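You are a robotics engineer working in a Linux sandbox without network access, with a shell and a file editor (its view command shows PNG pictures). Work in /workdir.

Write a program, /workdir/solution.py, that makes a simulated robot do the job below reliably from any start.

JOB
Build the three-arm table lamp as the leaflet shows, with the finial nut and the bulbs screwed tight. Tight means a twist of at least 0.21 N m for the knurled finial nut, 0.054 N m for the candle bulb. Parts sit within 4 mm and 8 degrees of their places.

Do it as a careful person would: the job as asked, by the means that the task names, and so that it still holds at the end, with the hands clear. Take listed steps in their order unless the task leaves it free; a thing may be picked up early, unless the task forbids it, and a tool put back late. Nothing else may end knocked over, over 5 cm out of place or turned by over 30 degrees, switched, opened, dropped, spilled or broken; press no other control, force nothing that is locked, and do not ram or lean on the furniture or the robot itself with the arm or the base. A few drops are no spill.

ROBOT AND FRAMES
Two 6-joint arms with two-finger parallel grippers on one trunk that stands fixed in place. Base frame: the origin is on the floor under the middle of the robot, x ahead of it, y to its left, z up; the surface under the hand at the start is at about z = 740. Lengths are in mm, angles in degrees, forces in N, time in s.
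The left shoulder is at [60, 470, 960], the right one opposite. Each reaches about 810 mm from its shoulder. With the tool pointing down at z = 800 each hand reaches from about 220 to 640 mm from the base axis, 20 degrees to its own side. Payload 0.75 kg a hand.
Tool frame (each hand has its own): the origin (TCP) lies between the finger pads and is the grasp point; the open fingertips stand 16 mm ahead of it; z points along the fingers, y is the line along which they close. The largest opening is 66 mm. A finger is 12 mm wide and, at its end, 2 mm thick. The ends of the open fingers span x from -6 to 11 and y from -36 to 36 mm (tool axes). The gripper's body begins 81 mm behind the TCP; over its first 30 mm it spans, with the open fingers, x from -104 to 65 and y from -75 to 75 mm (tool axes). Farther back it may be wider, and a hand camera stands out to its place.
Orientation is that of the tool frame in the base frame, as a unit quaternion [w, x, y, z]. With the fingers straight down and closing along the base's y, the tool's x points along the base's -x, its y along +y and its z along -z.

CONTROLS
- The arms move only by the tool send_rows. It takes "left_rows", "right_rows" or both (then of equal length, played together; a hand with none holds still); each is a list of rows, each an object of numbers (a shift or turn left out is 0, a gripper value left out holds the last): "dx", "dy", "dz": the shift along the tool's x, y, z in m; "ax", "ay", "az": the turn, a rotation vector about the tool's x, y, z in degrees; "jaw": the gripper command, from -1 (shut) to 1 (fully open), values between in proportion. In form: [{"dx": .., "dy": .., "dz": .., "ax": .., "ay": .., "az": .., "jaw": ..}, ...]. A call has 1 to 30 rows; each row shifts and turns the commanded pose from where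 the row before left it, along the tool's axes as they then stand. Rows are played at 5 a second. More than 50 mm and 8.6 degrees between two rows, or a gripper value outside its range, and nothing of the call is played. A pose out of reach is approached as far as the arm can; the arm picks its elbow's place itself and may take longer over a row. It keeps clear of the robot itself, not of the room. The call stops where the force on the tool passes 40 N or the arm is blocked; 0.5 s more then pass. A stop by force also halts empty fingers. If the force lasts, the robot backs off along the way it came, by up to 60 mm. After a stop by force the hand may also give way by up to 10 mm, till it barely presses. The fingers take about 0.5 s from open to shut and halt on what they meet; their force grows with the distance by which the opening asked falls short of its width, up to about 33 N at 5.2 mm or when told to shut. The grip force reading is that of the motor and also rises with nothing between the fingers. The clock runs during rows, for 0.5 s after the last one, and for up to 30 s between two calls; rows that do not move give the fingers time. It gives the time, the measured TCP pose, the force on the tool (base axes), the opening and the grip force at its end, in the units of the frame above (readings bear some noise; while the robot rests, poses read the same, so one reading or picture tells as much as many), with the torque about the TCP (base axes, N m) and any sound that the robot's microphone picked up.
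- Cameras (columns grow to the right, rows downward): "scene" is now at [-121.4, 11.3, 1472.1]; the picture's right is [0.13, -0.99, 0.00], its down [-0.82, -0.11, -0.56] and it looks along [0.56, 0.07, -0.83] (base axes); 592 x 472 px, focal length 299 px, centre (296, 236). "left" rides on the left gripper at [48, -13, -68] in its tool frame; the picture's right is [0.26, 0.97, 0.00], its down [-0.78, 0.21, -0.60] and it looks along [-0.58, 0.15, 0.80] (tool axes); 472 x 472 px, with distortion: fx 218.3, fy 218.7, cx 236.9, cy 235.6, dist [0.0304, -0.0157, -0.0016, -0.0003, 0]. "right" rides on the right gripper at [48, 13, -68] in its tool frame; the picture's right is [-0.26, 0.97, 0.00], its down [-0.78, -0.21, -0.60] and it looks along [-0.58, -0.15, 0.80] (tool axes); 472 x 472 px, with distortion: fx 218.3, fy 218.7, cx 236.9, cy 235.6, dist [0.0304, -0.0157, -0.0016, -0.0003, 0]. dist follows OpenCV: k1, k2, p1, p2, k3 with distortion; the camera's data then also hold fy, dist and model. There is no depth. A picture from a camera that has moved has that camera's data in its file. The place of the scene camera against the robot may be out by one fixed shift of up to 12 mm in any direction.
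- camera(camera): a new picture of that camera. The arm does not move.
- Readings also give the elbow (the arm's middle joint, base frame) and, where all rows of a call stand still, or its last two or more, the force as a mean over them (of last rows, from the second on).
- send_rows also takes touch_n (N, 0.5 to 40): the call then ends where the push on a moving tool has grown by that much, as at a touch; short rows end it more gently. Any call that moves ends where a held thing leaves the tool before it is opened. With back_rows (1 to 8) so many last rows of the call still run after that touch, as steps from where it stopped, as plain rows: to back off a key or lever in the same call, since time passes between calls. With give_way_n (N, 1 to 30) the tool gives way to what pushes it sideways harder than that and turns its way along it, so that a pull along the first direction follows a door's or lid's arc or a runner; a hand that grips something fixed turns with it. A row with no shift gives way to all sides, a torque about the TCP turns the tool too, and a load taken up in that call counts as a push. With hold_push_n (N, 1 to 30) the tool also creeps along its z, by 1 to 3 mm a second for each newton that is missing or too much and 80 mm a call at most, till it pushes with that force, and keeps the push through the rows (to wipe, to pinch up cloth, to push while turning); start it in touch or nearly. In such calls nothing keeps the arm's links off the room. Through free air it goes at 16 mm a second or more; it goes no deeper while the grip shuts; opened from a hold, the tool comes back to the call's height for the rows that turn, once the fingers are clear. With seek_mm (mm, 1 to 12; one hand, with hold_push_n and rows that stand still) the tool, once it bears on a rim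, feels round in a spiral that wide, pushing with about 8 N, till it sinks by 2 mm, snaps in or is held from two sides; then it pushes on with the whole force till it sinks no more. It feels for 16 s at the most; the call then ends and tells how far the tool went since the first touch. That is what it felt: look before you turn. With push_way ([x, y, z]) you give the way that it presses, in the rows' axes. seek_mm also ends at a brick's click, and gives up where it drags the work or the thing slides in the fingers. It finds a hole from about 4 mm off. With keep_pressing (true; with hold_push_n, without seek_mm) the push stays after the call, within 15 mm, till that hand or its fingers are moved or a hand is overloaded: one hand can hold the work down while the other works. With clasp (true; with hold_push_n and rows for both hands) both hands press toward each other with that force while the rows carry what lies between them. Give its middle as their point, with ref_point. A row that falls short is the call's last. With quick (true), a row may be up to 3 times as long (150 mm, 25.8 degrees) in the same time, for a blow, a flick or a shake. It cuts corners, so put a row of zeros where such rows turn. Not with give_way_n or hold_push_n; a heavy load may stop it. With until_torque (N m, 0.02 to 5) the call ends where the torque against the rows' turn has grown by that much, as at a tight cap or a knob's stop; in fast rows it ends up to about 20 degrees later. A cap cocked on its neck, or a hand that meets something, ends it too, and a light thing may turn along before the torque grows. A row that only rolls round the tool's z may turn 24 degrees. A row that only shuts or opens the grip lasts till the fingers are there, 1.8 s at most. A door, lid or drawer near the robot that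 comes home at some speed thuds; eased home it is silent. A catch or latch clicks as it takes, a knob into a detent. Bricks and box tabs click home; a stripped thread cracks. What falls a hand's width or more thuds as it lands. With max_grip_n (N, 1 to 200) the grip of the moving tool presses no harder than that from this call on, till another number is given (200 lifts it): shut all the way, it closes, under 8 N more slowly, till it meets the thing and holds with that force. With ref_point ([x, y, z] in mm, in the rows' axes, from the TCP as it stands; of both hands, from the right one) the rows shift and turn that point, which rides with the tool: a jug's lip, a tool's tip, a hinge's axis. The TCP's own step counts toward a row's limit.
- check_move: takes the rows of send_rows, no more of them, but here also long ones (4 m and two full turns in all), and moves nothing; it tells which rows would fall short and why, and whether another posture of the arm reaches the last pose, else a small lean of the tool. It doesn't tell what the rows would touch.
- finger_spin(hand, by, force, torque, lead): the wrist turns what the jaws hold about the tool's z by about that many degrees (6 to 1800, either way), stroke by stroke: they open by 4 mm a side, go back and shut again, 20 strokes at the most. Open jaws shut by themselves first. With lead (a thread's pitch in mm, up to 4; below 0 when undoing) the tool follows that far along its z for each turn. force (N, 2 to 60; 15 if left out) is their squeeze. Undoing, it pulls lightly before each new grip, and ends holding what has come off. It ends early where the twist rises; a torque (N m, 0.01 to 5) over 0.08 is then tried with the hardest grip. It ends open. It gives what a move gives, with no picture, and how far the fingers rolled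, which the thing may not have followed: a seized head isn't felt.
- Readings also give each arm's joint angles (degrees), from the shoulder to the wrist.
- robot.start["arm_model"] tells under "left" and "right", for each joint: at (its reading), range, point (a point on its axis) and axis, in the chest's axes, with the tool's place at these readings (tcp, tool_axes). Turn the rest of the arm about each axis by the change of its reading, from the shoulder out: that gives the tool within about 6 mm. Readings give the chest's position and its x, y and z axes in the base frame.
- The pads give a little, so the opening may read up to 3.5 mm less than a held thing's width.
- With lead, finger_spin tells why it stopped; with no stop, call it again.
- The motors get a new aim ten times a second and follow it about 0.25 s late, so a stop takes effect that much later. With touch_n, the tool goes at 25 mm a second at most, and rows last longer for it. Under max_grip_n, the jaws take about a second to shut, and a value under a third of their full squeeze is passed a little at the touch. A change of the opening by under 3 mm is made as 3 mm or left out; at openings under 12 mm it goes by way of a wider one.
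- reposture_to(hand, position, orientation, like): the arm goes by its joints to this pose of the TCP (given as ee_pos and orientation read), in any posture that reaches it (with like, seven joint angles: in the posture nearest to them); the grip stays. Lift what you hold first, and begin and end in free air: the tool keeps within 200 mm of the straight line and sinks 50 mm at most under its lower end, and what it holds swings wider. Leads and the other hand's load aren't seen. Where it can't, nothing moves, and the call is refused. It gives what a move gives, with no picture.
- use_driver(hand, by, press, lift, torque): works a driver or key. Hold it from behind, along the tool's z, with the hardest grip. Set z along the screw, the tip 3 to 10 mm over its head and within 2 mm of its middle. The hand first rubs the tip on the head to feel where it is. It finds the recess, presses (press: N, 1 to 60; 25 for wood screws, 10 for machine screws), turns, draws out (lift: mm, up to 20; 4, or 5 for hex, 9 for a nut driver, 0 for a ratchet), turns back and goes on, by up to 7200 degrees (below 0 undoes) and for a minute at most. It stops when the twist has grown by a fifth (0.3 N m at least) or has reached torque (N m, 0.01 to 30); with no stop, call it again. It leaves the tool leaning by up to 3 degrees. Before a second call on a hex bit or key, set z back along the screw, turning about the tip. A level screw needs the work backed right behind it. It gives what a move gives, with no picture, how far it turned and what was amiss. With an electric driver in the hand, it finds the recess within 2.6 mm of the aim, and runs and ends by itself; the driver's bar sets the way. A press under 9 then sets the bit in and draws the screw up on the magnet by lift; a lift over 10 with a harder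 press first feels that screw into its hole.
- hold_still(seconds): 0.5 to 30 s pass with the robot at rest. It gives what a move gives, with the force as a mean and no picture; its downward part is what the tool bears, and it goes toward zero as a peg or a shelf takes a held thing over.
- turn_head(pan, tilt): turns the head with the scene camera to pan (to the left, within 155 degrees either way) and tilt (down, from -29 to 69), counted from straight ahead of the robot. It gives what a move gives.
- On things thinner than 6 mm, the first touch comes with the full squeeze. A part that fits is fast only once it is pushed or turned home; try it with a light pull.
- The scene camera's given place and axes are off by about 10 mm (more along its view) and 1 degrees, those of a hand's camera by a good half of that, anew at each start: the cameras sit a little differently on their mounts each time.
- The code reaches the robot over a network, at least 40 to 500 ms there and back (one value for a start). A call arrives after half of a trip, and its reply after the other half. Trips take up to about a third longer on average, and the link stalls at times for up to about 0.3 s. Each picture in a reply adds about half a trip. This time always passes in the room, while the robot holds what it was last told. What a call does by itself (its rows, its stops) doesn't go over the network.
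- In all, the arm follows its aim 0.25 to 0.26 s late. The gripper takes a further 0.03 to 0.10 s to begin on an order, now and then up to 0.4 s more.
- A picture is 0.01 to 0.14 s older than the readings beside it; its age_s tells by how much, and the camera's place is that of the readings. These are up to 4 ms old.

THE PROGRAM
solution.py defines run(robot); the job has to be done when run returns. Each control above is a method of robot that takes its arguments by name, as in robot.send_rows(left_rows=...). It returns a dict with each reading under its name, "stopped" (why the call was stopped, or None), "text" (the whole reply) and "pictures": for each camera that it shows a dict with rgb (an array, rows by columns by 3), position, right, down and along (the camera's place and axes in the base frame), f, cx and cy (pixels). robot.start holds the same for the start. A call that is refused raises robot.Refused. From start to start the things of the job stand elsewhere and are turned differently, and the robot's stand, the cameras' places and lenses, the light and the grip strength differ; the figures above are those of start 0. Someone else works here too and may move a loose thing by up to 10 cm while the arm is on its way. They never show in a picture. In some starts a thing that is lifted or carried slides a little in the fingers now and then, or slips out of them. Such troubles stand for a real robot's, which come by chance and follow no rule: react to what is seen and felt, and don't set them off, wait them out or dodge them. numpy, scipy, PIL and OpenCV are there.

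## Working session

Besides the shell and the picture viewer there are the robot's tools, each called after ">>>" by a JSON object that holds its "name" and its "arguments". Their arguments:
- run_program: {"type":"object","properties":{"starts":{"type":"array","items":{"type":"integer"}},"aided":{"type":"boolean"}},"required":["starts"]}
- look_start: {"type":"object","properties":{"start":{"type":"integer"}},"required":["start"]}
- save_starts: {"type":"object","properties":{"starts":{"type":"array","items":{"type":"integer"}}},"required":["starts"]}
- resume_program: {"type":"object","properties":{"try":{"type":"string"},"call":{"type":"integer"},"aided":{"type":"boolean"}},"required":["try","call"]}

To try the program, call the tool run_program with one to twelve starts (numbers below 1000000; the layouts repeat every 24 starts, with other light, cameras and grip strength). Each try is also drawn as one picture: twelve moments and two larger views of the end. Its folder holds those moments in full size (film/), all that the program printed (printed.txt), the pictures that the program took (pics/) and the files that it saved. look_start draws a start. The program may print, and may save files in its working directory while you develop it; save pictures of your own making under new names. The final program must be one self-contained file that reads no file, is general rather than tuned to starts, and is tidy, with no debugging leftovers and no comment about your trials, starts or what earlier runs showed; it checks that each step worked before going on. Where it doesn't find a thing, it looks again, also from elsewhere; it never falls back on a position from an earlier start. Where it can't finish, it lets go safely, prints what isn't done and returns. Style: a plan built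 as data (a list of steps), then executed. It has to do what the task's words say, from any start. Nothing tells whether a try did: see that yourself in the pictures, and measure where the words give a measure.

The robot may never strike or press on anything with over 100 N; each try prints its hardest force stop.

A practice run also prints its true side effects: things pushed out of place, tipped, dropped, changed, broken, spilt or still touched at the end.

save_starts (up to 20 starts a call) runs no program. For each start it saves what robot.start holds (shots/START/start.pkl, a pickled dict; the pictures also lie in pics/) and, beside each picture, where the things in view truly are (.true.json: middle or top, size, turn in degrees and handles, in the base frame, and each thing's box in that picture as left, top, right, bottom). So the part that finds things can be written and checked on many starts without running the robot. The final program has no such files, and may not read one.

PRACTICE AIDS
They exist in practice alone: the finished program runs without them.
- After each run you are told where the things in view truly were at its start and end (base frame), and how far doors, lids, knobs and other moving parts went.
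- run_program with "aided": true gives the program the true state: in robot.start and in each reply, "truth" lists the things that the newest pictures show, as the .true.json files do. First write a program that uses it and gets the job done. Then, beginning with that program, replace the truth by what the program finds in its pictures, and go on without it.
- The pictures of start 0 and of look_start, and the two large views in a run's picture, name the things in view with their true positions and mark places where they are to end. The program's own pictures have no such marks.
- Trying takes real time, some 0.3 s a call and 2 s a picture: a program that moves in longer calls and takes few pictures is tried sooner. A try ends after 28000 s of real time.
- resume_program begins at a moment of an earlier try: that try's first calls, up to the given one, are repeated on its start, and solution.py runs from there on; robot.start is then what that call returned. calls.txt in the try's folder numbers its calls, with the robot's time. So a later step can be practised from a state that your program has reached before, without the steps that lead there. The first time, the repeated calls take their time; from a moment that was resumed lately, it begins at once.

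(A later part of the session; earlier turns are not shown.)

```bash
cd /workdir/dev; sed -n 290,540p src/70_job.py; cat wrap.py
```

```text
            if part.host not in self.hands:
                self.take(part, self.planner.next_leg(part, goal)[0])
            transfer, leg = self.planner.next_leg(part, goal)
            turned = replace(leg, seat=leg.seat @ spin(Z, transfer.spin))
            self.attempt = turned.pose @ transfer.grasp
            (self.put_on if leg.host else self.set_down)(transfer.hand, turned, transfer.openings[1])
            if leg is goal:
                return
        raise Trouble(f"the {part.kind} doesn't get to its place")

    def shove(self, handles, moved, motions, speed):
        """Grips the lamp by one of the handles, and takes a part of it through a row of motions."""
        handle, transfer = self.planner.handle(handles, moved, motions)
        hand = transfer.hand
        self.close_on(handle, transfer)
        try:
            hand.trace(motions[1:] @ hand.pose, speed, free=False)
            moved.move(motions[-1])
        finally:
            self.let_go(hand, transfer.openings[1])
        self.locate_lamp([hand.look()], handle.middle, moved)

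    def unload(self):
        """Puts down what the hands hold, to be taken anew.  An arm would not stand."""
        for part in [hand.load for hand in self.hands if hand.load and hand.load.kind != "arm"]:
            self.bring(part, self.planner.place_aside(part, self.foot.pose[:3, 3]))

    def shun_attempt(self):
        if self.attempt is not None:
            self.planner.shunned.append(self.attempt)
        self.attempt = None

    def regroup(self):
        """After trouble: backs out of tight places, and finds what has left the fingers or its place."""
        for hand in self.hands:
            if hand.load and hand.opening < GRIPS[hand.load.kind].width * 0.6:
                hand.load.put(hand.load.pose, None)
                hand.load.lost, hand.load = True, None
            self.back_out(hand, 0.25)
        for part in self.room.parts:
            if part.lost:
                self.search(part)


# ------------------------------------------------------------------ the job

@dataclass
class Thread:
    pitch: float
    home: float             # the part's height on its host when it is tight
    force: float
    twist: float            # what it is tightened to, in N m
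    least: float            # what will do where the fingers slip before that
    stiffness: float        # how fast the twist grows at most, in N m per degree


THREADS = dict(nut=Thread(1.25, 150, 200, 0.28, 0.225, 0.0045), bulb=Thread(2.8, 30.6, 16, 0.115, 0.075, 0.0016))


class Twists:
    """Keeps count of the greatest twist on a part near its home, beyond the wrist's own friction."""

    def __init__(self, thread):
        self.thread, self.readings, self.most = thread, [0.04], 0.0

    def note(self, reading, near_home):
        self.readings.append(reading)
        if near_home:
            self.most = max(self.most, reading - min(np.median(self.readings), 0.05))

    def resists(self):
        return int(self.most > 0.55 * self.thread.twist)


class Job(Worker):
    """The steps of the plan.  Each can be begun anew after trouble, and does only what is left of it."""

    site = None

    def survey(self):
        """Looks all over the table with both hands, calibrates the arms from these pictures and finds the parts."""
        views = []
        for joints, hand in itertools.product(SURVEY, self.hands):
            hand.swing([joints], FULL_OPENING)
            views.append(hand.look())
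        arms = [hand.arm for hand in self.hands]
        spots = calibrate(arms, views)
        for arm in arms:
            balance_colours(arm, views)
        mat, leaflet = Mat(views), leaflet_points(views, spots)
        volume = Volume(views, mat, *WORK_SPACE)
        parts = volume.find(list(Counter(COUNTS).elements()), [], leaflet, FINDING)
        standing = [part for part in parts if part.kind not in ("arm", "shade") and part.pose[Z, Z] > 0.99]
        bottoms = np.array([part.pose[:3, 3] for part in standing])
        level = levelling(bottoms, mat.floor(bottoms), (4, 2, 1))
        for arm in arms:
            arm.level = level @ arm.level
        for part in parts:
            part.move(level)
        missing = Counter(COUNTS) - Counter(part.kind for part in parts)
        if missing["foot"]:
            raise Trouble("the foot isn't to be found")
        racks = [carried(shift(*part.pose[:2, 3], MAT_TOP) @ spin(Z, bearing(part.pose[:3, X])), SHAPES["rack"].skin)
                 for part in parts if part.kind == "arm"]
        fixed = np.vstack([leaflet, volume.cloths(parts), *racks])
        parts += [Part(kind, shift(bottoms.mean(0)), lost=True) for kind in missing.elements()]
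        self.room = Room(mat, parts, fixed)
        self.planner = Planner(self.room, self.hands)
        self.foot = self.planner.foot

    def mount(self, kind, count=1):
        """Sees to it that so many parts of this kind sit on the lamp."""
        if len(self.planner.mounted(kind)) < count:
            if kind == "arm" and count > 1 and not any(hand.load for hand in self.hands):
                self.turn_hub(self.planner.turn_for_arm())
            self.bring(*self.planner.choose(kind)[1:])

    def set_aside(self, needs_moving):
        for part in [hand.load for hand in self.hands if hand.load] + self.planner.loose():
            if part.host or needs_moving(part):
                self.bring(part, self.planner.place_aside(part, self.site))

    def draw_foot(self):
        """Clears a lane, and slides the foot by its stem to where the hands reach over the whole lamp."""
        if self.site is None:
            self.site = self.planner.site()
        self.set_aside(lambda part: part.kind != "arm" and self.planner.blocks(part, self.site, FOOT_RADIUS + 25))
        for _ in range(3):
            way = (self.site - self.foot.pose[:3, 3]) * [1, 1, 0]
            if length(way) > 7:
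                self.shove(self.planner.mounted("stem"), self.foot, shift(np.linspace(0, way, 29)), 0.2)
        self.site = self.foot.pose[:3, 3]

    def make_room(self):
        """Sets aside what would be hard to take once the lamp has its arms."""
        self.set_aside(lambda part: self.planner.in_the_way(part, self.site))

    def turn_hub(self, turn):
        if abs(turn) > 5:
            motions = turned_about(self.foot.pose[:3, 3], np.linspace(0, turn, 29))
            self.shove(self.planner.mounted("arm"), self.planner.mounted("hub")[0], motions, 0.4)

    def face_arms(self):
        self.turn_hub(self.planner.turn_to_face(self.planner.mounted("hub")[0]))

    def tighten(self, kind):
        """Screws home the part of this kind that was put on last, stroke by stroke."""
        for part in self.room.family(self.foot):
            if part.kind == kind and not part.tight:
                self.screw(part, THREADS[kind])

    def screw(self, part, thread):
        hand, grasp, arc = self.planner.stroke(part)
        twists, hard_strokes = Twists(thread), 0
        self.travel(hand, hand.arm.joints_for(withdrawn(shift(part.pose[:3, 3]) @ grasp, hand)), FULL_OPENING)
        hand.way_out = hand.pose
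        self.follow_thread(part, thread, hand.look())
        hand.glide(shift(part.pose[:3, 3] + 4 * UP) @ grasp)
        for _ in range(int((part.seat[Z, 3] - thread.home) / thread.pitch * 360 / arc) + 7):
            self.follow_thread(part, thread, hand.look())
            hand.settle(shift(part.pose[:3, 3]) @ grasp)
            hand.shut(thread.force)
            try:
                turned = self.stroke(hand, part, twists, arc)
            finally:
                hand.open(GRIPS[part.kind].width + 14)
                hand.way_out = withdrawn(hand.pose, hand)
            hard_strokes += twists.resists()
            if twists.most > thread.twist or hard_strokes > 3:
                break
            hand.twirl(part.pose[:3, 3], turned, free=True)
            hand.way_out = withdrawn(hand.pose, hand)
        hand.open(FULL_OPENING)
        self.back_out(hand)
        self.follow_thread(part, thread, hand.look())
        part.tight = twists.most > thread.least and part.seat[Z, 3] < thread.home + 2
        if not part.tight:
            raise Trouble(f"the {part.kind} doesn't get tight")

    def follow_thread(self, part, thread, view):
        """Measures how far down its thread the part has come."""
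        self.locate_lamp([view], part.middle, part.host, turns=(-20, -10))
        found = fit([part], [view], part.pose, [0.3, 0.3, 0.7, 0, 0, 0], self.room.besides([part]), (4, 2, 1.2))
        part.seat = raised(part.seat, max(found.step[Z], thread.home - part.seat[Z, 3]))

    def stroke(self, hand, part, twists, arc):
        """Turns the gripped part clockwise, by less the more it resists.  Returns how far it has turned it."""
        turned, hard_steps, thread = 0.0, 0, twists.thread
        if abs(hand.opening - GRIPS[part.kind].width) > 5:
            raise Trouble(f"the fingers didn't close on the {part.kind}")
        centre = carried(hand.pose, (inverse(hand.pose) @ part.pose @ [0, 0, GRIPS[part.kind].height, 1])[:3] * [1, 0, 1])
        while turned < arc - 8 and hard_steps < 3 and twists.most <= thread.twist:
            turn = min(np.clip((thread.twist - twists.most) / thread.stiffness, 14, 70), arc - turned)
            sinking = min(thread.pitch * turn / 360, part.seat[Z, 3] - thread.home)
            hard_steps += twists.resists()
            hand.twirl(centre, -turn, -sinking - 2 * twists.resists())
            part.seat, turned = raised(part.seat, -sinking), turned + turn
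            twists.note(-hand.twist, part.seat[Z, 3] < thread.home + 2)
        return turned

    def finish(self):
        for hand in self.hands:
            self.park(hand)

    def give_up(self):
        """Puts down what the hands hold, and takes them clear."""
        self.unload()
        self.finish()


PLAN = [("survey",), ("mount", "stem"), ("mount", "bead"), ("draw_foot",), ("make_room",), ("mount", "hub"),
        *[("mount", "arm", count) for count in (1, 2, 3)], ("face_arms",), ("mount", "cover"), ("mount", "nut"), ("tighten", "nut"),
        *[("mount", kind, count) for kind in ("pan", "sleeve") for count in (1, 2, 3)],
        *[step for count in (1, 2, 3) for step in (("mount", "bulb", count), ("tighten", "bulb"))],
        *[("mount", "shade", count) for count in (1, 2, 3)], ("finish",)]
ATTEMPTS = 6


def carry_out(job, step):
    """Tries a step till it has worked."""
    for attempt in range(ATTEMPTS):
        try:
            if job.room:
                job.regroup()
            if attempt % 2:
                job.unload()
            getattr(job, step[0])(*step[1:])
            job.attempt = None
            return True
        except Trouble as trouble:
            print("At", *step, "-", trouble)
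            job.shun_attempt()
    return False


def run(robot):
    job = Job(robot)
    for number, step in enumerate(PLAN):
        if not carry_out(job, step):
            print("Not done:", "; ".join(" ".join(map(str, left)) for left in PLAN[number:]))
            if job.room:
                carry_out(job, ("give_up",))
            return
    print("The lamp is built.")


# ================================================================== development wrapper
import pickle, time, traceback, os
from PIL import Image
np.set_printoptions(suppress=True, linewidth=200, precision=1, floatmode="fixed")
TRUE_NAMES={'lamp foot':'foot','brass stem':'stem','china bead':'bead','lamp hub':'hub','hub cover':'cover','lamp arm':'arm','drip pan':'pan','candle sleeve':'sleeve','tulip shade':'shade'}
class Dev: job=None; n=0; last=None; truth=[]; out=None; crops=[]; records=[]; depth=0; number=0
def say(*a): print(f"{Dev.n:4d} {Dev.last['clock']:6.0f}",*a,file=Dev.out,flush=True)
def things_of(t):
    if isinstance(t,dict): return t['things'] if 'things' in t else [x for v in t.values() for x in things_of(v)]
    return [x for v in t for x in ([v] if 'name' in v else things_of(v))]
class Spy:
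    def __init__(s,robot): s.r=robot; s.start=robot.start; s.Refused=robot.Refused; Dev.last=robot.start if 'clock' in robot.start else dict(clock=0)
    def __getattr__(s,name):
        def call(**kw):
            r=getattr(s.r,name)(**kw); Dev.n+=1
            if 'left_ee_pos' in r: Dev.last=r
            if r.get('truth') and name=='camera': Dev.truth=things_of(r['truth'])
            if r.get('stopped'): say('STOPPED',r['stopped'])
            for k in r:
                if 'sound' in k or 'out of reach' in k: say('NOTE',k,r[k])
            return r
        return call
def crop(v,parts,text,size=200,others=()):
    px=v.pixels(np.vstack([p.skin for p in parts])); px=px[(px>-500).all(1)]; px=np.clip(px,-20,492) if len(px) else np.zeros((1,2)); c=(px.min(0)+px.max(0))/2; r=max((px.max(0)-px.min(0)).max()/2*1.2,25); s=size/(2*r); o=c-r
    im=cv2.warpAffine(np.clip((v.rgb/255)**.75*255,0,255).astype(np.uint8),np.array([[s,0,(.5-o[0])*s-.5],[0,s,(.5-o[1])*s-.5]]),(size,size),flags=cv2.INTER_LINEAR)
    L=sight(v,[(p.shape,p.pose) for p in parts],[(p.shape,p.pose) for p in others])
    for p in v.pixels(L.points):
        q=np.round((p-o+.5)*s-.5).astype(int)
        if (q>=0).all() and (q<size).all(): im[q[1],q[0]]=(255,0,0)
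    cv2.putText(im,text,(2,12),0,.4,(0,0,0),3); cv2.putText(im,text,(2,12),0,.4,(255,255,255),1); return im
def flush_crops(name):
    if Dev.crops:
        ims=Dev.crops+[0*Dev.crops[0]]*(-len(Dev.crops)%8); Image.fromarray(np.vstack([np.hstack(ims[i:i+8]) for i in range(0,len(ims),8)])).save(f'crops_{name}.jpg',quality=88)
    pickle.dump(Dev.records,open(f'fits_{name}.pkl','wb')); Dev.crops=[]; Dev.records=[]
def true_of(part):
    T=[t for t in Dev.truth if TRUE_NAMES.get(t['name'])==part.kind]
    if not T: return ''
    c=lambda t:np.array(t['centre'],float); t=min(T,key=lambda t:length(c(t)-part.middle)); F=[t for t in Dev.truth if t['name']=='lamp foot']
    d=part.middle-c(t)
    return f"true {c(t)} tilt {t['tilt']}"+(f" relerr {d-(Dev.job.foot.middle-c(F[0]))}" if F and part.kind!='foot' else f" err {d}")
def logged(name):
    inner=globals()[name]
    def outer(parts,views,axes,spread,others=(),*a,**k):
        Dev.depth+=1; t=time.process_time()
        try: f=inner(parts,views,axes,spread,others,*a,**k)
        finally: Dev.depth-=1
        import sys; who=sys._getframe(1).f_code.co_name
        if Dev.depth==0 and who not in('settle','kept'):
            parts=[getattr(p,'part',p) for p in parts]
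            moved=[Part(p.kind,f.motion@p.pose) for p in parts]
            say('  ',who,parts[0].kind,f.step,f'sup {f.support:.2f}',true_of(moved[0]),f'{time.process_time()-t:.1f}s')
            Dev.records.append(dict(who=who,parts=[(p.kind,p.pose) for p in parts],others=[(p.kind,p.pose) for p in others],axes=axes,spread=spread,step=f.step,support=f.support,truth=Dev.truth,
                views=[(v.number,v.arm.side,v.joints,v.opening,v.focal,v.centre,v.distortion) for v in views]))
            Dev.crops.append(crop(views[-1],moved,f'{views[-1].number} {who[:9]} {parts[0].kind} {f.support:.2f}',others=others))
        return f
    globals()[name]=outer
logged('fit'); logged('best_fit'); Tracing.kind='tracing'
def patch(cls,name,before=None,after=None):
    inner=getattr(cls,name)
    def outer(*a,**k):
        if before: before(*a,**k)
        r=inner(*a,**k)
        if after: after(r,*a,**k)
        return r
    setattr(cls,name,outer)
def keep(v,h):
    v.number=Dev.n; os.makedirs('views',exist_ok=True); pickle.dump((cv2.imencode('.png',v.rgb,[cv2.IMWRITE_PNG_COMPRESSION,1])[1],(v.number,v.arm.side,v.joints,v.opening,v.focal,v.centre,v.distortion),Dev.truth),open(f'views/{Dev.n}.pkl','wb'))
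patch(Hand,'look',after=keep)
def feel(h): return f"F {np.array(Dev.last[h.side+'_wrist_force'])} w {h.opening}"
patch(Hand,'glide',after=lambda r,h,T,speed=.4,free=True:say('   glide',h.side,h.pose[:3,3],'miss',h.pose[:3,3]-T[:3,3],f'{length(to_step(inverse(T)@h.pose)[3:]):.1f}',feel(h)))
patch(Hand,'swing',after=lambda r,h,c,o=None:say('   swing',h.side,len(c),h.pose[:3,3],h.joints.round().astype(int),'miss',h.pose[:3,3]-h.arm.tool(c[-1])[:3,3]))
patch(Hand,'twirl',after=lambda r,h,c,d,*a,**k:say('   twirl',h.side,round(d),f'q6 {h.joints[5]:.0f} z {h.pose[2,3]:.1f} twist {-h.twist:.2f}',feel(h)))
patch(Tracing,'kept',after=lambda r,s,v:say('   kept',s.part.kind,f'{r:.2f}',len(s.lines[0])))
patch(Planner,'stroke',after=lambda r,s,p:say(' stroke',p.kind,r[0].side,f'lean {angle_between(r[1][:3,2],-UP):.0f} arc',r[2],'span',s.spans(p.middle)))
patch(Hand,'shut',after=lambda r,h,f:say('   shut',h.side,feel(h),Dev.last[h.side+'_gripper_force']))
patch(Planner,'next_leg',after=lambda r,s,part,goal:say(' plan',part.kind,'held' if part.host in s.hands else 'loose',part.middle,'->',r[1].pose[:3,3],r[0].hand.side,f'lean {angle_between((r[1].pose@r[0].grasp)[:3,2],-UP):.0f} camera {"up" if (r[1].pose@r[0].grasp)[2,0]>0 else "down"} cost {r[0].cost:.0f}',np.array(r[0].openings,float)))
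patch(Worker,'peck',after=lambda r,s,h,g,aim:say('  PECK',h.load.kind,np.array(aim)[:2],g.offset(h.load)-UP*g.entry,r))
patch(Worker,'search',before=lambda s,p:say(' SEARCH',p.kind,p.middle),after=lambda r,s,p:say(' FOUND',p.kind,p.middle,p.pose[:3,2],true_of(p)))
Dev.troubles=0
def _t(s,*a): say('TROUBLE',*a)
patch(Trouble,'__init__',before=_t)
def _g(job):
    Dev.troubles+=1
    if Dev.troubles>=MAX_TROUBLES: raise Done
patch(Worker,'shun_attempt',after=lambda r,job:_g(job))
MAX_TROUBLES=6
Dev.moves=[]
def _b(h,path,speed=1.0,free=True,opening=None): h._was=dict(side=h.side,m0=h.motors.copy(),aim0=h.aim.copy(),way0=h.way.copy(),lag0=h.lag.copy(),trim=h.trim.copy(),target=np.array(path)[-1],speed=speed,free=free,load=h.load and h.load.kind)
def _a(r,h,*a,**k): Dev.moves.append(dict(h.__dict__.pop('_was'),m1=h.motors.copy(),aim1=h.aim.copy(),way1=h.way.copy(),n=Dev.n,F=Dev.last[h.side+'_wrist_force']))
patch(Hand,'follow',before=_b,after=_a)
def dump(job):
    P=job.room.parts; host=lambda p:None if p.host is None else p.host.side if p.host in job.hands else P.index(p.host)
    return dict(parts=[(p.kind,p.seat,host(p),p.support,p.lost,p.tight) for p in P],fixed=job.room.fixed,mat=job.room.mat.__dict__,site=job.site,shunned=job.planner.shunned,n=Dev.n,
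        hands=[({k:v for k,v in h.__dict__.items() if k not in('robot','arm','load','view','tracing')},h.arm.__dict__) for h in job.hands])
def restore(job,S):
    P=[Part(k,seat,None,sup,lost,tight) for k,seat,_,sup,lost,tight in S['parts']]
    for p,e in zip(P,S['parts']):
        p.host=None if e[2] is None else job.hands[e[2]=='right'] if isinstance(e[2],str) else P[e[2]]
        if isinstance(e[2],str): p.host.load=p
    mat=Mat.__new__(Mat); mat.__dict__.update(S['mat']); job.room=Room(mat,P,S['fixed']); job.planner=Planner(job.room,job.hands); job.foot=job.planner.foot; job.site=S['site']; job.planner.shunned=S['shunned']; Dev.n=S['n']
    for h,(d,a) in zip(job.hands,S['hands']): h.__dict__.update(d); h.trim=d.get('trim',d.get('gear_play')); h.arm.__dict__.update(a)
real_carry_out,real_run=carry_out,run
class Done(BaseException): pass
def carry_out(job,step):
    Dev.job=job; k=Dev.number; Dev.number+=1
    if RESUME and k==0:
        restore(job,pickle.load(open(RESUME[0],'rb')))
    if RESUME and k<RESUME[1]: return True
    if k>=STOP: raise Done
    if job.room: pickle.dump(dump(job),open(f'state_{k}.pkl','wb'))
    say('STEP',k,*step,f'cpu {time.process_time():.0f}')
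    try: return real_carry_out(job,step)
    finally:
        flush_crops(k)
        if k==0 and job.room: say('found',' '.join(f'{p.kind}:{p.support:.2f}' for p in job.room.parts))
def run(robot):
    global RESUME,STOP
    Dev.out=open('log.txt','w'); RESUME=RESUMES.get(os.getcwd().split('_')[-1]) if robot.start.get('clock',9)>1 else None
    if RESUME: STOP=RESUME[2]
    if 'left_ee_pos' not in robot.start:
        S=pickle.load(open(RESUME[0],'rb')); robot.start.update({f'{s}_{k}':v for s in('left','right') for k,v in dict(orientation=[0,0,1,0],ee_pos=[300,0,1000],gripper_width=66,torque=[0,0,0]).items()})
    try: real_run(Spy(robot))
    except Done: pickle.dump(dump(Dev.job),open(f'state_{STOP if Dev.troubles<MAX_TROUBLES else 98}.pkl','wb')); say('STEP',STOP,'(stop)')
    except Exception: say(traceback.format_exc()); print(traceback.format_exc()[-500:])
    pickle.dump(Dev.moves,open('moves.pkl','wb')); say('END',f'cpu {time.process_time():.0f}')
```

```bash
cd /workdir/dev; export OPENBLAS_NUM_THREADS=1; cat v2.py lib.py ed.py lg.sh tr.sh tw.sh build.py; ls exp; grep -n "SEARCH" -A12 ../runs/050_start28/log.txt | head -80
```

```text
# v2.py RUN:n ...  : full views with the believed lines of the last fit made in them
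import sys
from lib import *
ims=[]
for a in sys.argv[1:]:
    run,n=a.split(':'); n=int(n); run=glob.glob(f'/workdir/runs/{run.replace("_","_start")}')[0].split('/')[-1]
    steps=[int(l.split()[3]) for l in open(f'/workdir/runs/{run}/log.txt') if ' STEP ' in l and int(l.split()[0])<n]
    arms=run_arms(run); d=pickle.load(open(f'/workdir/runs/{run}/views/{n}.pkl','rb')); v=view_of(run,arms,d[1])
    im=np.clip((v.rgb/255)**.8*255,0,255).astype(np.uint8); t=''
    for r in pickle.load(open(f'/workdir/runs/{run}/fits_{steps[-1]}.pkl','rb')):
        if r['views'][-1][0]==n:
            m=r['axes']@from_step(r['step'])@inverse(r['axes']); L=sight(v,[(SHAPES[k],m@p) for k,p in r['parts']],[(SHAPES[k],p) for k,p in r['others']])
            for p in v.pixels(L.points).round().astype(int): im[p[1],p[0]]=(255,0,0)
            t+=f" {r['parts'][0][0]} {r['support']:.2f}"
    cv2.putText(im,a+t,(4,16),0,.5,(255,255,0),1); ims.append(im)
montage(ims,'a.png',cols=min(len(ims),3))
"""dev loader: executes the source modules into this namespace"""
import glob, os, json, pickle, sys, time
for _f in sorted(glob.glob('/workdir/dev/src/*.py')):
    exec(compile(open(_f).read(), _f, 'exec'), globals())
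np.set_printoptions(suppress=True, linewidth=200, precision=2)
from PIL import Image
def cam_of(P):
    T=shift(P['position']); u,_,v=np.linalg.svd(np.array([P['right'],P['down'],P['along']]).T); T[:3,:3]=u@v; return T
def load_views(run,upto=999):
    arms=[Arm('left'),Arm('right')]; V=[]; L=pickle.load(open(f'/workdir/runs/{run}/log.pkl','rb'))
    for i,e in enumerate(L[:upto]):
        if e['name']=='camera' and e['kw']['camera']!='scene':
            h=e['kw']['camera']; a=arms[h=='right']; P=e['r']['pictures'][h]
            v=View(a,P,a.backward(cam_of(P)@inverse(a.given_mount)),e['last'][h+'_gripper_width']); v.index=i; V.append(v)
    return arms,V
def montage(ims,out,cols=4,scale=1.0):
    ims=[cv2.resize(np.ascontiguousarray(i),None,fx=scale,fy=scale,interpolation=cv2.INTER_AREA if scale<1 else cv2.INTER_CUBIC) for i in ims]
    h=max(i.shape[0] for i in ims); w=max(i.shape[1] for i in ims); W=np.zeros((h*-(-len(ims)//cols),w*cols,3),np.uint8)
    for j,i in enumerate(ims): W[j//cols*h:j//cols*h+i.shape[0],j%cols*w:j%cols*w+i.shape[1]]=i if i.ndim==3 else i[...,None]
    Image.fromarray(W).save(out if out[0]=='/' else '/workdir/dev/'+out)
S7=[0,3,5,6,9,10,13,14,19,20,21,23]
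def calibrated(n):
    run=f'007_start{n}'; arms,V=load_views(run,38); E,P=pickle.load(open(f'/workdir/dev/cal_{run}.pkl','rb'))
    for a,e in zip(arms,E): a.errors=e
    for v in V: v.place()
    for a in arms: balance_colours(a,V)
    return arms,V,P
def truth_of(n): return json.load(open(glob.glob(f'/workdir/shots/{n%24}/pics/*scene*.true.json')[0]))['things']
NAMES={'lamp foot':'foot','brass stem':'stem','china bead':'bead','lamp hub':'hub','hub cover':'cover','lamp arm':'arm','drip pan':'pan','candle sleeve':'sleeve','tulip shade':'shade'}
def ortho(v,T,ur,vr,s=3,gamma=1):
    u,w=np.meshgrid(np.arange(ur[0],ur[1],1/s),np.arange(vr[1],vr[0],-1/s))
    px=v.pixels(carried(T,np.stack([u,w,0*u],-1).reshape(-1,3))).reshape(u.shape+(2,)).astype(np.float32)
    return cv2.remap(np.clip((v.rgb/255.)**gamma*255,0,255).astype(np.uint8),px,None,cv2.INTER_CUBIC)
def draw(v,parts,im,s=1,o=(0,0),col=(255,0,0),others=()):
    L=sight(v,[(p.shape,p.pose) for p in parts],[(p.shape,p.pose) for p in others])
    for p,n in zip(v.pixels(L.points),L.normals):
        q=(p-o+.5)*s-.5; t=n[::-1]*[1,-1]*1.2
        cv2.line(im,tuple(((q-t)*16).astype(int).tolist()),tuple(((q+t)*16).astype(int).tolist()),col,1,cv2.LINE_AA,4)
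    return im
def crop(v,parts,size=300,pad=1.25,others=(),gamma=.75,text=''):
    px=v.pixels(np.vstack([p.skin for p in parts])); px=px[(px>-500).all(1)]; px=np.clip(px,-20,492) if len(px) else np.zeros((1,2)); c=(px.min(0)+px.max(0))/2; r=max((px.max(0)-px.min(0)).max()/2*pad,12); s=size/(2*r); o=c-r
    im=cv2.warpAffine(np.clip((v.rgb/255)**gamma*255,0,255).astype(np.uint8),np.array([[s,0,(.5-o[0])*s-.5],[0,s,(.5-o[1])*s-.5]]),(size,size),flags=cv2.INTER_CUBIC)
    im=draw(v,parts,im,s,o,others=others); cv2.putText(im,text,(2,12),0,.42,(0,0,0),3); cv2.putText(im,text,(2,12),0,.42,(255,255,255),1); return im
def tilt_of(T): return float(angle_between(T[:3,2],UP))
def room_of(n):
    m,leaf,cl,arms=pickle.load(open(f'/workdir/dev/room_{n}.pkl','rb')); mat=Mat.__new__(Mat); mat.__dict__.update(m)
    parts=[Part(k,p) for k,p in pickle.load(open(f'/workdir/dev/found_{n}.pkl','rb'))]
    racks=[carried(shift(*p.pose[:2,3],MAT_TOP)@spin(Z,bearing(p.pose[:3,0])),SHAPES['rack'].skin) for p in parts if p.kind=='arm']
    return Room(mat,parts,np.vstack([leaf,cl,*racks])),arms
COL=dict(foot=(200,200,200),stem=(255,160,0),bead=(0,0,255),hub=(255,255,0),arm=(200,170,0),cover=(255,100,0),nut=(255,0,0),pan=(160,120,0),sleeve=(255,255,255),bulb=(0,255,255),shade=(255,120,200))
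def topview(room,s=.45,text='',extra=()):
    im=np.zeros((int(680*s),int(1250*s),3),np.uint8); px=lambda p:(np.clip(((830-p[...,0])*s).astype(int),0,im.shape[0]-1),np.clip(((650-p[...,1])*s).astype(int),0,im.shape[1]-1))
    g=grid_over(*WORK_SPACE,1.5).reshape(-1,3); im[px(g[room.mat.depth(g)>0])]=(20,60,30); im[px(room.fixed)]=(110,110,110)
    for sh in ([60,470],[60,-470]):
        for r in (500,560):
            a=np.linspace(0,6.3,500); im[px(np.c_[sh[0]+r*np.cos(a),sh[1]+r*np.sin(a)])]=(90,90,200)
    for p in sorted(room.parts,key=lambda p:p.middle[2]): im[px(p.skin)]=COL[p.kind]
    for e in extra: im[px(e)]=(0,255,0)
    cv2.putText(im,text,(2,14),0,.5,(255,255,255),1); return im
def run_arms(run,k=None):
    f=sorted(glob.glob(f'/workdir/runs/{run}/state_*.pkl'))[0] if k is None else f'/workdir/runs/{run}/state_{k}.pkl'
    S=pickle.load(open(f,'rb')); arms={}
    for d,a in S['hands']:
        arms[a['side']]=Arm(a['side']); arms[a['side']].__dict__.update(a)
    return arms
_views={}
def view_of(run,arms,rec):
    n,side,joints,opening,focal,centre,dist=rec
    if (run,n) not in _views:
        f=glob.glob(f'/workdir/runs/{run}/views/{n}.pkl') or glob.glob(f'/workdir/runs/{run}/pics/{n:03d}_{side}.*[gG]'); assert f,(run,n)
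        v=View(arms[side],dict(rgb=cv2.imdecode(pickle.load(open(f[0],'rb'))[0],1) if f[0].endswith('pkl') else np.array(Image.open(f[0]).convert('RGB')),f=focal[0],fy=focal[1],cx=centre[0]+.5,cy=centre[1]+.5,dist=dist),joints,opening); v.number=n; _views[run,n]=v
    return _views[run,n]
def records(run,k):
    arms=run_arms(run); R=pickle.load(open(f'/workdir/runs/{run}/fits_{k}.pkl','rb'))
    for r in R:
        try: r['V']=[view_of(run,arms,v) for v in r['views']]
        except AssertionError: r['V']=None
        m=r['axes']@from_step(r['step'])@inverse(r['axes']); r['n']=r['views'][-1][0]
        r['before']=[Part(k,p) for k,p in r['parts']]; r['after']=[Part(k,m@p) for k,p in r['parts']]; r['O']=[Part(k,p) for k,p in r['others']]
    return R
def job_of(run,k):
    S=pickle.load(open(f'/workdir/runs/{run}/state_{k}.pkl','rb')); src=open('/workdir/dev/wrap.py').read(); G=dict(globals(),Dev=type('Dev',(),{}))
    exec(src[src.index('def restore'):src.index('real_carry_out,')],G)
    class R: start={f'{s}_{k}':v for s in('left','right') for k,v in dict(orientation=[0,0,1,0],ee_pos=[300,0,1000],gripper_width=66,torque=[0,0,0]).items()}
    job=Job(R); G['restore'](job,S); return job
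import os; os.chdir('/workdir/dev')
def sub(f,a,b,n=1):
    import glob; f=glob.glob(f'src/{f}*')[0] if not os.path.exists(f) else f
    s=open(f).read(); assert s.count(a)>=1,(f,a); assert n==0 or s.count(a)==n,(f,s.count(a),a); open(f,'w').write(s.replace(a,b))
#!/bin/bash
# lg.sh RUN from to
awk -v a=$2 -v b=$3 '$1>=a && $1<=b' /workdir/runs/$1/log.txt | sed -E 's/ +/ /g; s/\[ /[/g; s/ [0-9.]+s$//; s/locate_lamp foot/lamp/; s/ true/ T/; s/glide (l|r)[a-z]+/g\1/; s/\.0([] ])/\1/g' | cut -d' ' -f2,4- | cut -c1-170
#!/bin/bash
# tr.sh RUN [lines before] [which]
grep -n TROUBLE /workdir/runs/$1/log.txt | cut -d: -f1 | awk -v w=${3:-0} 'w==0||NR==w' | while read l; do echo "-- $1"; sed -n "$((l-${2:-5})),$((l+${4:-0}))p" /workdir/runs/$1/log.txt | sed -E 's/ +/ /g; s/^ //; s/\[ /[/g; s/ [0-9.]+s$//; s/locate_lamp foot/lamp/; s/ true/ T/; s/glide (l|r)[a-z]+/g\1/; s/\.0([] ])/\1/g' | cut -d' ' -f1,3- | cut -c1-140; done
#!/bin/bash
# twists of each tightening
for r in "$@"; do echo "== $r"; sed -E 's/ +/ /g; s/^ //' /workdir/runs/$r/log.txt | awk '
$3=="STEP"{t=($5=="tighten"); if(t) printf "\n%s %s:",$4,$6}
t&&$3=="stroke"{printf " [%s lean %s arc %s]",$5,$7,$9}
t&&$3=="shut"{printf " |"}
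t&&$3=="twirl"&&$5<0{v=$11*100; if (v>=9||0) printf " %d:%d",-$5,v; else printf "."}
t&&$3=="TROUBLE"{printf " TROUBLE\n   "}
END{print ""}'; done
"""build.py final | dev [stop] [RUN:STEP[:STOP] ...] | exp RUN STEP FILE"""
import sys,glob,pickle
code=''.join(open(f).read() for f in sorted(glob.glob('/workdir/dev/src/*.py'))); a=sys.argv[1:]
def entry(run,step,stop=99):
    f=f'/workdir/runs/{run}/state_{step}.pkl'; print('resume',run,'call',pickle.load(open(f,'rb'))['n']); return run.split('_')[1],(f,int(step),int(stop))
if a[0]=='dev':
    stop=[x for x in a[1:] if ':' not in x]
    code+=f"\nRESUMES,STOP={dict(entry(*x.split(':')) for x in a[1:] if ':' in x)},{stop[0] if stop else 99}\n"+open('/workdir/dev/wrap.py').read()
if a[0]=='exp':
    code+=f"\nRESUMES,STOP={dict([entry(a[1],a[2])])},99\n"+open('/workdir/dev/wrap.py').read()
    code+=open(a[3]).read()+f"\nJob.experiment=experiment; PLAN[{a[2]}:]=[('experiment',)]; ATTEMPTS=1; Job.give_up=lambda s:None\n"
compile(code,'solution.py','exec'); open('/workdir/solution.py','w').write(code)
keepout.py
peck.py
shapes.py
stops.py
920: 757   1542  SEARCH foot [ 354.6 -124.2  829.0]
921- 759   1550    swing right 1 [ 318.4 -124.6 1065.6] [  66    4   90  -29   77 -107] miss [-4.3 -0.4  0.2]
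922- 761   1557    swing right 1 [ 242.9 -188.2 1040.7] [ 58  -5 100  -2  87  31] miss [1.3 1.3 1.7]
923- 763   1560    swing right 1 [ 353.9 -254.2 1035.7] [ 37   1  93  -2  88 -50] miss [-0.7  0.6 -3.3]
924- 765   1566    swing right 1 [ 412.1 -223.4 1044.7] [17 17 82 42 96 78] miss [ 1.1 -1.5 -1.7]
925- 767   1570    swing right 1 [ 241.1  -58.1 1037.3] [ 67  18  71  -3  93 100] miss [-0.5  0.9 -1.7]
926- 768   1570    search foot [ 0.7  0.3  0.1 -0.8 -0.4 -1.2] sup 0.28 true [ 347.0 -128.0  829.0] tilt 0 err [8.3 4.1 0.1] 0.6s
927- 769   1576    swing right 1 [ 311.1 -466.4 1086.0] [ -1 -23 108   1  94  -1] miss [-1.0 -1.1  2.7]
928- 770   1582    swing left 1 [451.2 439.2 982.0] [  18   -5  119  -35   51 -131] miss [ 0.5 -4.6 -0.9]
929- 772   1586    swing left 1 [ 524.2  372.5 1006.3] [ 25  28  69 -32  95 -71] miss [-0.5 -1.2 -4.7]
930- 774   1588    swing left 1 [ 419.8  336.9 1006.4] [ 36   7  98 -29  85 -69] miss [1.3 0.8 5.2]
931- 776   1592    swing left 1 [ 520.8  266.6 1005.3] [ 16  43  36  23 114 -50] miss [-0.8  0.3 -2.9]
932- 778   1597    swing left 1 [ 375.0  490.7 1008.6] [-25  -4 111  37  85  -4] miss [-0.7 -2.0 -0.2]
--
954: 818   1671  SEARCH foot [ 354.6 -124.2  829.0]
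955- 819   1678    swing right 1 [ 357.6 -159.0 1062.5] [ 36   1  94  24  72 124] miss [ 3.0 -2.7 -2.9]
956- 821   1683    swing right 1 [ 241.1 -187.4 1039.2] [ 58  -5 100  -2  87  31] miss [-0.5  2.1  0.2]
957- 823   1686    swing right 1 [ 353.3 -254.2 1040.0] [ 37   1  93  -2  89 -50] miss [-1.4  0.5  1.0]
958- 825   1690    swing right 1 [ 469.1 -189.5 1037.3] [  35   29   52   -2  101 -112] miss [ 1.4 -0.0 -1.7]
959- 828   1697    swing right 1 [ 240.8  -59.1 1039.0] [ 67  17  71  -2  94 100] miss [-0.9 -0.1  0.0]
960- 829   1697    search foot [ 1.7 -0.2  0.5 -1.3  0.4  0.1] sup 0.27 true [ 348.0 -129.0  829.0] tilt 0 err [8.3 4.5 0.5] 0.6s
961- 830   1703    swing right 1 [ 309.7 -465.4 1081.9] [ -1 -23 109   1  94  -1] miss [-2.4 -0.1 -1.4]
962- 831   1710    swing left 1 [450.7 438.5 982.8] [  18   -5  119  -35   50 -131] miss [ 0.1 -5.3 -0.1]
963- 833   1713    swing left 1 [ 523.8  372.7 1007.9] [ 25  28  69 -32  96 -71] miss [-0.9 -1.0 -3.1]
964- 835   1716    swing left 1 [ 419.1  336.6 1003.7] [ 36   8  98 -29  85 -69] miss [0.7 0.5 2.6]
965- 837   1720    swing left 1 [ 521.5  267.0 1005.7] [ 16  43  36  23 114 -50] miss [-0.1  0.7 -2.4]
966- 839   1724    swing left 1 [ 374.9  492.5 1009.0] [-25  -4 111  37  86  -4] miss [-0.8 -0.2  0.2]
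--
988: 879   1798  SEARCH foot [ 354.6 -124.2  829.0]
989- 880   1805    swing right 1 [ 355.8 -156.7 1062.8] [ 36   1  94  24  71 124] miss [ 1.2 -0.5 -2.6]
990- 882   1810    swing right 1 [ 240.7 -190.5 1040.3] [ 58  -5 100  -2  87  31] miss [-1.0 -1.1  1.3]
991- 884   1814    swing right 1 [ 354.8 -253.5 1039.0] [ 37   1  93  -2  88 -50] miss [ 0.2  1.2 -0.0]
992- 886   1817    swing right 1 [ 469.0 -189.3 1037.7] [  35   29   52   -2  101 -112] miss [ 1.4  0.2 -1.3]
993- 889   1825    swing right 1 [ 240.9  -58.7 1038.6] [ 67  18  71  -2  94 100] miss [-0.7  0.3 -0.4]
994- 890   1825    search foot [ 1.8 -0.1  0.3 -1.3  0.3  0.2] sup 0.28 true [ 348.0 -129.0  829.0] tilt 0 err [8.4 4.7 0.3] 0.6s
995- 891   1830    swing right 1 [ 309.9 -464.9 1081.5] [ -1 -22 109   1  94  -1] miss [-2.1  0.3 -1.8]
996- 892   1837    swing left 1 [452.5 437.5 984.3] [  18   -5  118  -35   51 -132] miss [ 1.8 -6.3  1.4]
997- 894   1841    swing left 1 [ 525.5  371.6 1008.3] [ 25  28  68 -32  96 -71] miss [ 0.8 -2.0 -2.7]
998- 896   1844    swing left 1 [ 420.3  337.3 1003.2] [ 36   8  98 -29  85 -69] miss [1.8 1.2 2.0]
999- 898   1847    swing left 1 [ 520.3  265.3 1007.1] [ 16  43  35  23 115 -49] miss [-1.3 -0.9 -1.1]
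1000- 900   1852    swing left 1 [ 371.4  493.0 1006.8] [-26  -5 112  37  85  -5] miss [-4.3  0.2 -2.0]
--
1022: 940   1926  SEARCH foot [ 354.6 -124.2  829.0]
1023- 941   1933    swing right 1 [ 355.8 -156.6 1064.9] [ 36   1  94  24  71 123] miss [ 1.1 -0.4 -0.5]
1024- 943   1938    swing right 1 [ 240.0 -188.5 1039.4] [ 58  -5 100  -2  87  31] miss [-1.7  1.0  0.4]
1025- 945   1942    swing right 1 [ 353.4 -255.9 1039.0] [ 36   1  94  -1  88 -50] miss [-1.3 -1.1  0.0]
1026- 947   1945    swing right 1 [ 468.8 -190.9 1036.6] [  35   29   53   -2  101 -112] miss [ 1.1 -1.4 -2.4]
1027- 950   1953    swing right 1 [ 240.7  -56.1 1037.8] [ 67  18  70  -2  94 100] miss [-0.9  2.9 -1.2]
1028- 951   1953    search foot [ 2.2 -0.9  0.4 -1.0  0.5  1.4] sup 0.26 true [ 349.0 -130.0  829.0] tilt 0 err [7.9 4.9 0.4] 1.0s
1029- 952   1959    swing right 1 [ 311.2 -464.4 1083.5] [ -1 -22 108   1  94  -1] miss [-0.8  0.8  0.2]
1030- 953   1966    swing left 1 [450.1 439.8 985.2] [  18   -5  119  -35   51 -131] miss [-0.6 -4.0  2.4]
1031- 955   1970    swing left 1 [ 523.8  375.2 1009.7] [ 25  27  69 -32  95 -71] miss [-0.9  1.5 -1.4]
1032- 957   1972    swing left 1 [ 420.2  334.7 1001.0] [ 36   8  98 -29  85 -69] miss [ 1.8 -1.4 -0.1]
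1033- 959   1976    swing left 1 [ 522.4  267.0 1005.8] [ 16  44  35  23 115 -50] miss [ 0.7  0.8 -2.3]
1034- 961   1980    swing left 1 [ 373.3  492.1 1008.0] [-25  -4 111  37  85  -5] miss [-2.3 -0.7 -0.8]
--
1061:1003   2071  SEARCH bulb [277.0 -36.2 989.3]
1062-1005   2079    swing right 1 [245.2 -22.6 951.2] [62 27 75 13 82 93] miss [-2.9 -3.1 -3.5]
1063-1007   2082    swing right 1 [204.0 -78.3 937.7] [70 15 95 -2 73 44] miss [ 1.0  0.7 -1.3]
1064-1009   2086    swing right 1 [ 275.8 -120.1  941.5] [ 59  13  97  -2  72 -28] miss [-1.2  1.6  2.5]
1065-1011   2090    swing right 3 [362.2 -36.6 937.7] [  56   37   58   -2   88 -121] miss [-0.3 -0.4 -1.3]
1066-1014   2101    swing right 3 [279.2  50.2 937.3] [ 68  49  37  -2  97 161] miss [ 2.2  0.9 -1.7]
1067-1015   2101    search bulb [-0.6  0.1  0.7  0.1  0.1 -0.0] sup 0.07  0.1s
1068-1016   2109    swing right 1 [ 308.2 -461.0 1081.9] [  0 -23 109   1  93   0] miss [-3.8  4.2 -1.4]
1069-1017   2115    swing left 1 [452.5 442.4 983.4] [  17   -5  118  -35   51 -132] miss [ 1.8 -1.3  0.6]
1070-1019   2119    swing left 1 [ 524.5  373.2 1009.4] [ 25  27  69 -32  95 -71] miss [-0.2 -0.4 -1.7]
1071-1021   2122    swing left 1 [ 419.8  335.3 1001.8] [ 36   8  98 -29  85 -69] miss [ 1.4 -0.8  0.7]
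1072-1023   2125    swing left 1 [ 523.6  265.9 1005.6] [ 16  44  34  23 115 -49] miss [ 1.9 -0.4 -2.5]
1073-1025   2130    swing left 1 [ 370.2  490.8 1008.8] [-25  -5 112  37  84  -5] miss [-5.5 -2.0 -0.1]
```

```bash
cd /workdir/dev; export OPENBLAS_NUM_THREADS=1; python3 v2.py 050_28:768 050_28:1239 050_28:829; ./lg.sh 050_start28 715 760 | tail -50
```

```text
717 twirl right 280 q6 -136 z 962.3 twist -0.01 F [4.8 4.7 -0.2] w 47.2
718 lamp [0.2 3.2 -0.3 -0.9 0.1 1.1] sup 0.31 T [347 -128 829] tilt 0 err [8.2 4.8 -0.3]
718 locate_lamp arm [0 -0 0.2 -0 0 -0.6] sup 0.40 T [411 -134 883] tilt 0 relerr [0.4 -1.4 2.5]
718 follow_thread bulb [0.4 -0.1 0.6 0 0 -0] sup 0.31
719 gr [453.3 -133.3 961.5] miss [1.1 0.3 0.8] 0.5 F [-1 -0.6 1.4] w 47.2
720 gr [453.3 -132.8 960.2] miss [1.1 0.8 -0.5] 0.4 F [2.1 1.1 1.4] w 47.2
721 gr [453 -132.4 964.4] miss [0.8 1.3 3.7] 0.7 F [-2.4 -1.2 -2.6] w 47.2
722 shut right F [5.7 4.4 0.6] w 30.1 15.9
723 twirl right -70 q6 -66 z 964.1 twist 0.06 F [-5 -4.8 -0.6] w 30.1
724 twirl right -70 q6 3 z 963.4 twist 0.00 F [-7.9 -6.4 0.5] w 30.1
725 twirl right -70 q6 72 z 963.3 twist 0.01 F [7.4 7.8 1.3] w 30.1
726 twirl right -70 q6 141 z 962.8 twist 0.01 F [5.4 4.7 0.4] w 30.1
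729 twirl right 280 q6 -139 z 962 twist -0.03 F [-1.5 -1.8 0.5] w 47.1
730 lamp [0.1 4.5 -2.6 -1.3 -0 -0.6] sup 0.32 T [347 -128 829] tilt 0 err [8.7 9.7 -2.9]
730 locate_lamp arm [-0.2 -0 -0.2 -0 0.1 -0.2] sup 0.41 T [412 -132 883] tilt 0 relerr [-0.9 -4.2 2.2]
730 follow_thread bulb [0.3 0.1 0 -0 0 -0] sup 0.65
731 gr [452.6 -130.8 954.9] miss [0.6 -1.5 -0.9] 0.6 F [3.2 1.9 2.4] w 47.1
732 gr [452.4 -129.5 954.5] miss [0.4 -0.2 -1.4] 0.4 F [-1.4 -1.6 -0.9] w 47.1
733 gr [452.8 -129.2 954.2] miss [0.8 0.1 -1.7] 0.5 F [3.2 3.9 2.3] w 47.1
734 shut right F [-2.5 -1.3 0] w 31.5 13.3
735 twirl right -70 q6 -66 z 953.6 twist 0.00 F [-1.9 -1.6 0.9] w 31.5
736 twirl right -70 q6 3 z 952.7 twist 0.04 F [-8.8 -6.1 0.4] w 31.5
737 twirl right -70 q6 73 z 953 twist 0.02 F [7.6 5.6 -0.2] w 31.5
738 twirl right -70 q6 142 z 952.7 twist 0.20 F [0.3 -2.2 1.4] w 31.0
741 gr [438.6 -147.4 1006.1] miss [-0.6 -1.9 1.5] 0.4 F [7.5 5.2 2.2] w 66.0
742 lamp [-1.6 -11.9 0.7 -0.3 -0.1 -1.9] sup 0.50 T [347 -128 829] tilt 0 err [7.8 3.1 0.5]
742 locate_lamp arm [0.2 0.1 0.1 -0 -0.2 -0.2] sup 0.54 T [411 -138 883] tilt 0 relerr [-0 -0.5 2.5]
742 follow_thread bulb [0.1 0.1 -0 -0 -0 -0] sup 0.36
742 STEP 21 mount bulb 2 cpu 100
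742 plan bulb loose [355.6 -397.3 765.9] -> [315.7 -33.1 920.1] right lean 75 camera down cost 11 [49.5 49.5]
744 swing right 3 [322.3 -369.7 831.2] [44 5 143 -55 44 -87] miss [-0 0.9 2.6]
745 locate bulb [0.5 3.6 -0.2 -0.2 -1 2.3] sup 0.71
746 gr [334.8 -377.6 799.6] miss [-1 2.5 0.6] 0.6 F [0.8 1.4 1.9] w 51.0
747 locate bulb [0.2 0.2 -0.3 0.1 -0.6 0.2] sup 0.70
748 gr [344.5 -384.8 780.7] miss [0.1 2 -1.6] 0.5 F [-3.1 -1.6 2.6] w 51.0
749 locate bulb [-0.2 0.1 -0.4 -0.1 0.4 -0.4] sup 0.68
750 gr [348.2 -389.4 773.5] miss [-0.4 0.5 -0.5] 0.3 F [-3.9 -1.4 4.5] w 50.8
751 shut right F [-3.2 -3.2 12.6] w 31.4 15.4
752 note_load bulb [0.7 0.3 0.6 -0.1 -0.2 0.2] sup 0.26
752 kept bulb 0.98 74
753 gr [351 -393.9 818.1] miss [-0.5 -0.7 -2.4] 0.2 F [-1.3 -1.4 -4.1] w 31.4
754 kept bulb 0.98 74
754 plan bulb held [356.4 -397.4 810.7] -> [315.7 -33.1 920.1] right lean 75 camera down cost 3 [0 49.5]
756 swing right 3 [289.3 -17.8 992.9] [75 9 123 -125 39 142] miss [2 0.1 -2.5]
757 kept bulb 0.69 74
757 examine bulb [-0.3 -0.2 0.9 0 0.5 -0.1] sup 0.75
757 lamp [-0.5 0.3 -0.2 -0.1 -0 0] sup 0.19 T [347 -128 829] tilt 0 err [7.2 3.9 0]
757 TROUBLE the lamp isn't where it was
757 SEARCH foot [354.6 -124.2 829]
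759 swing right 1 [318.4 -124.6 1065.6] [66 4 90 -29 77 -107] miss [-4.3 -0.4 0.2]
```

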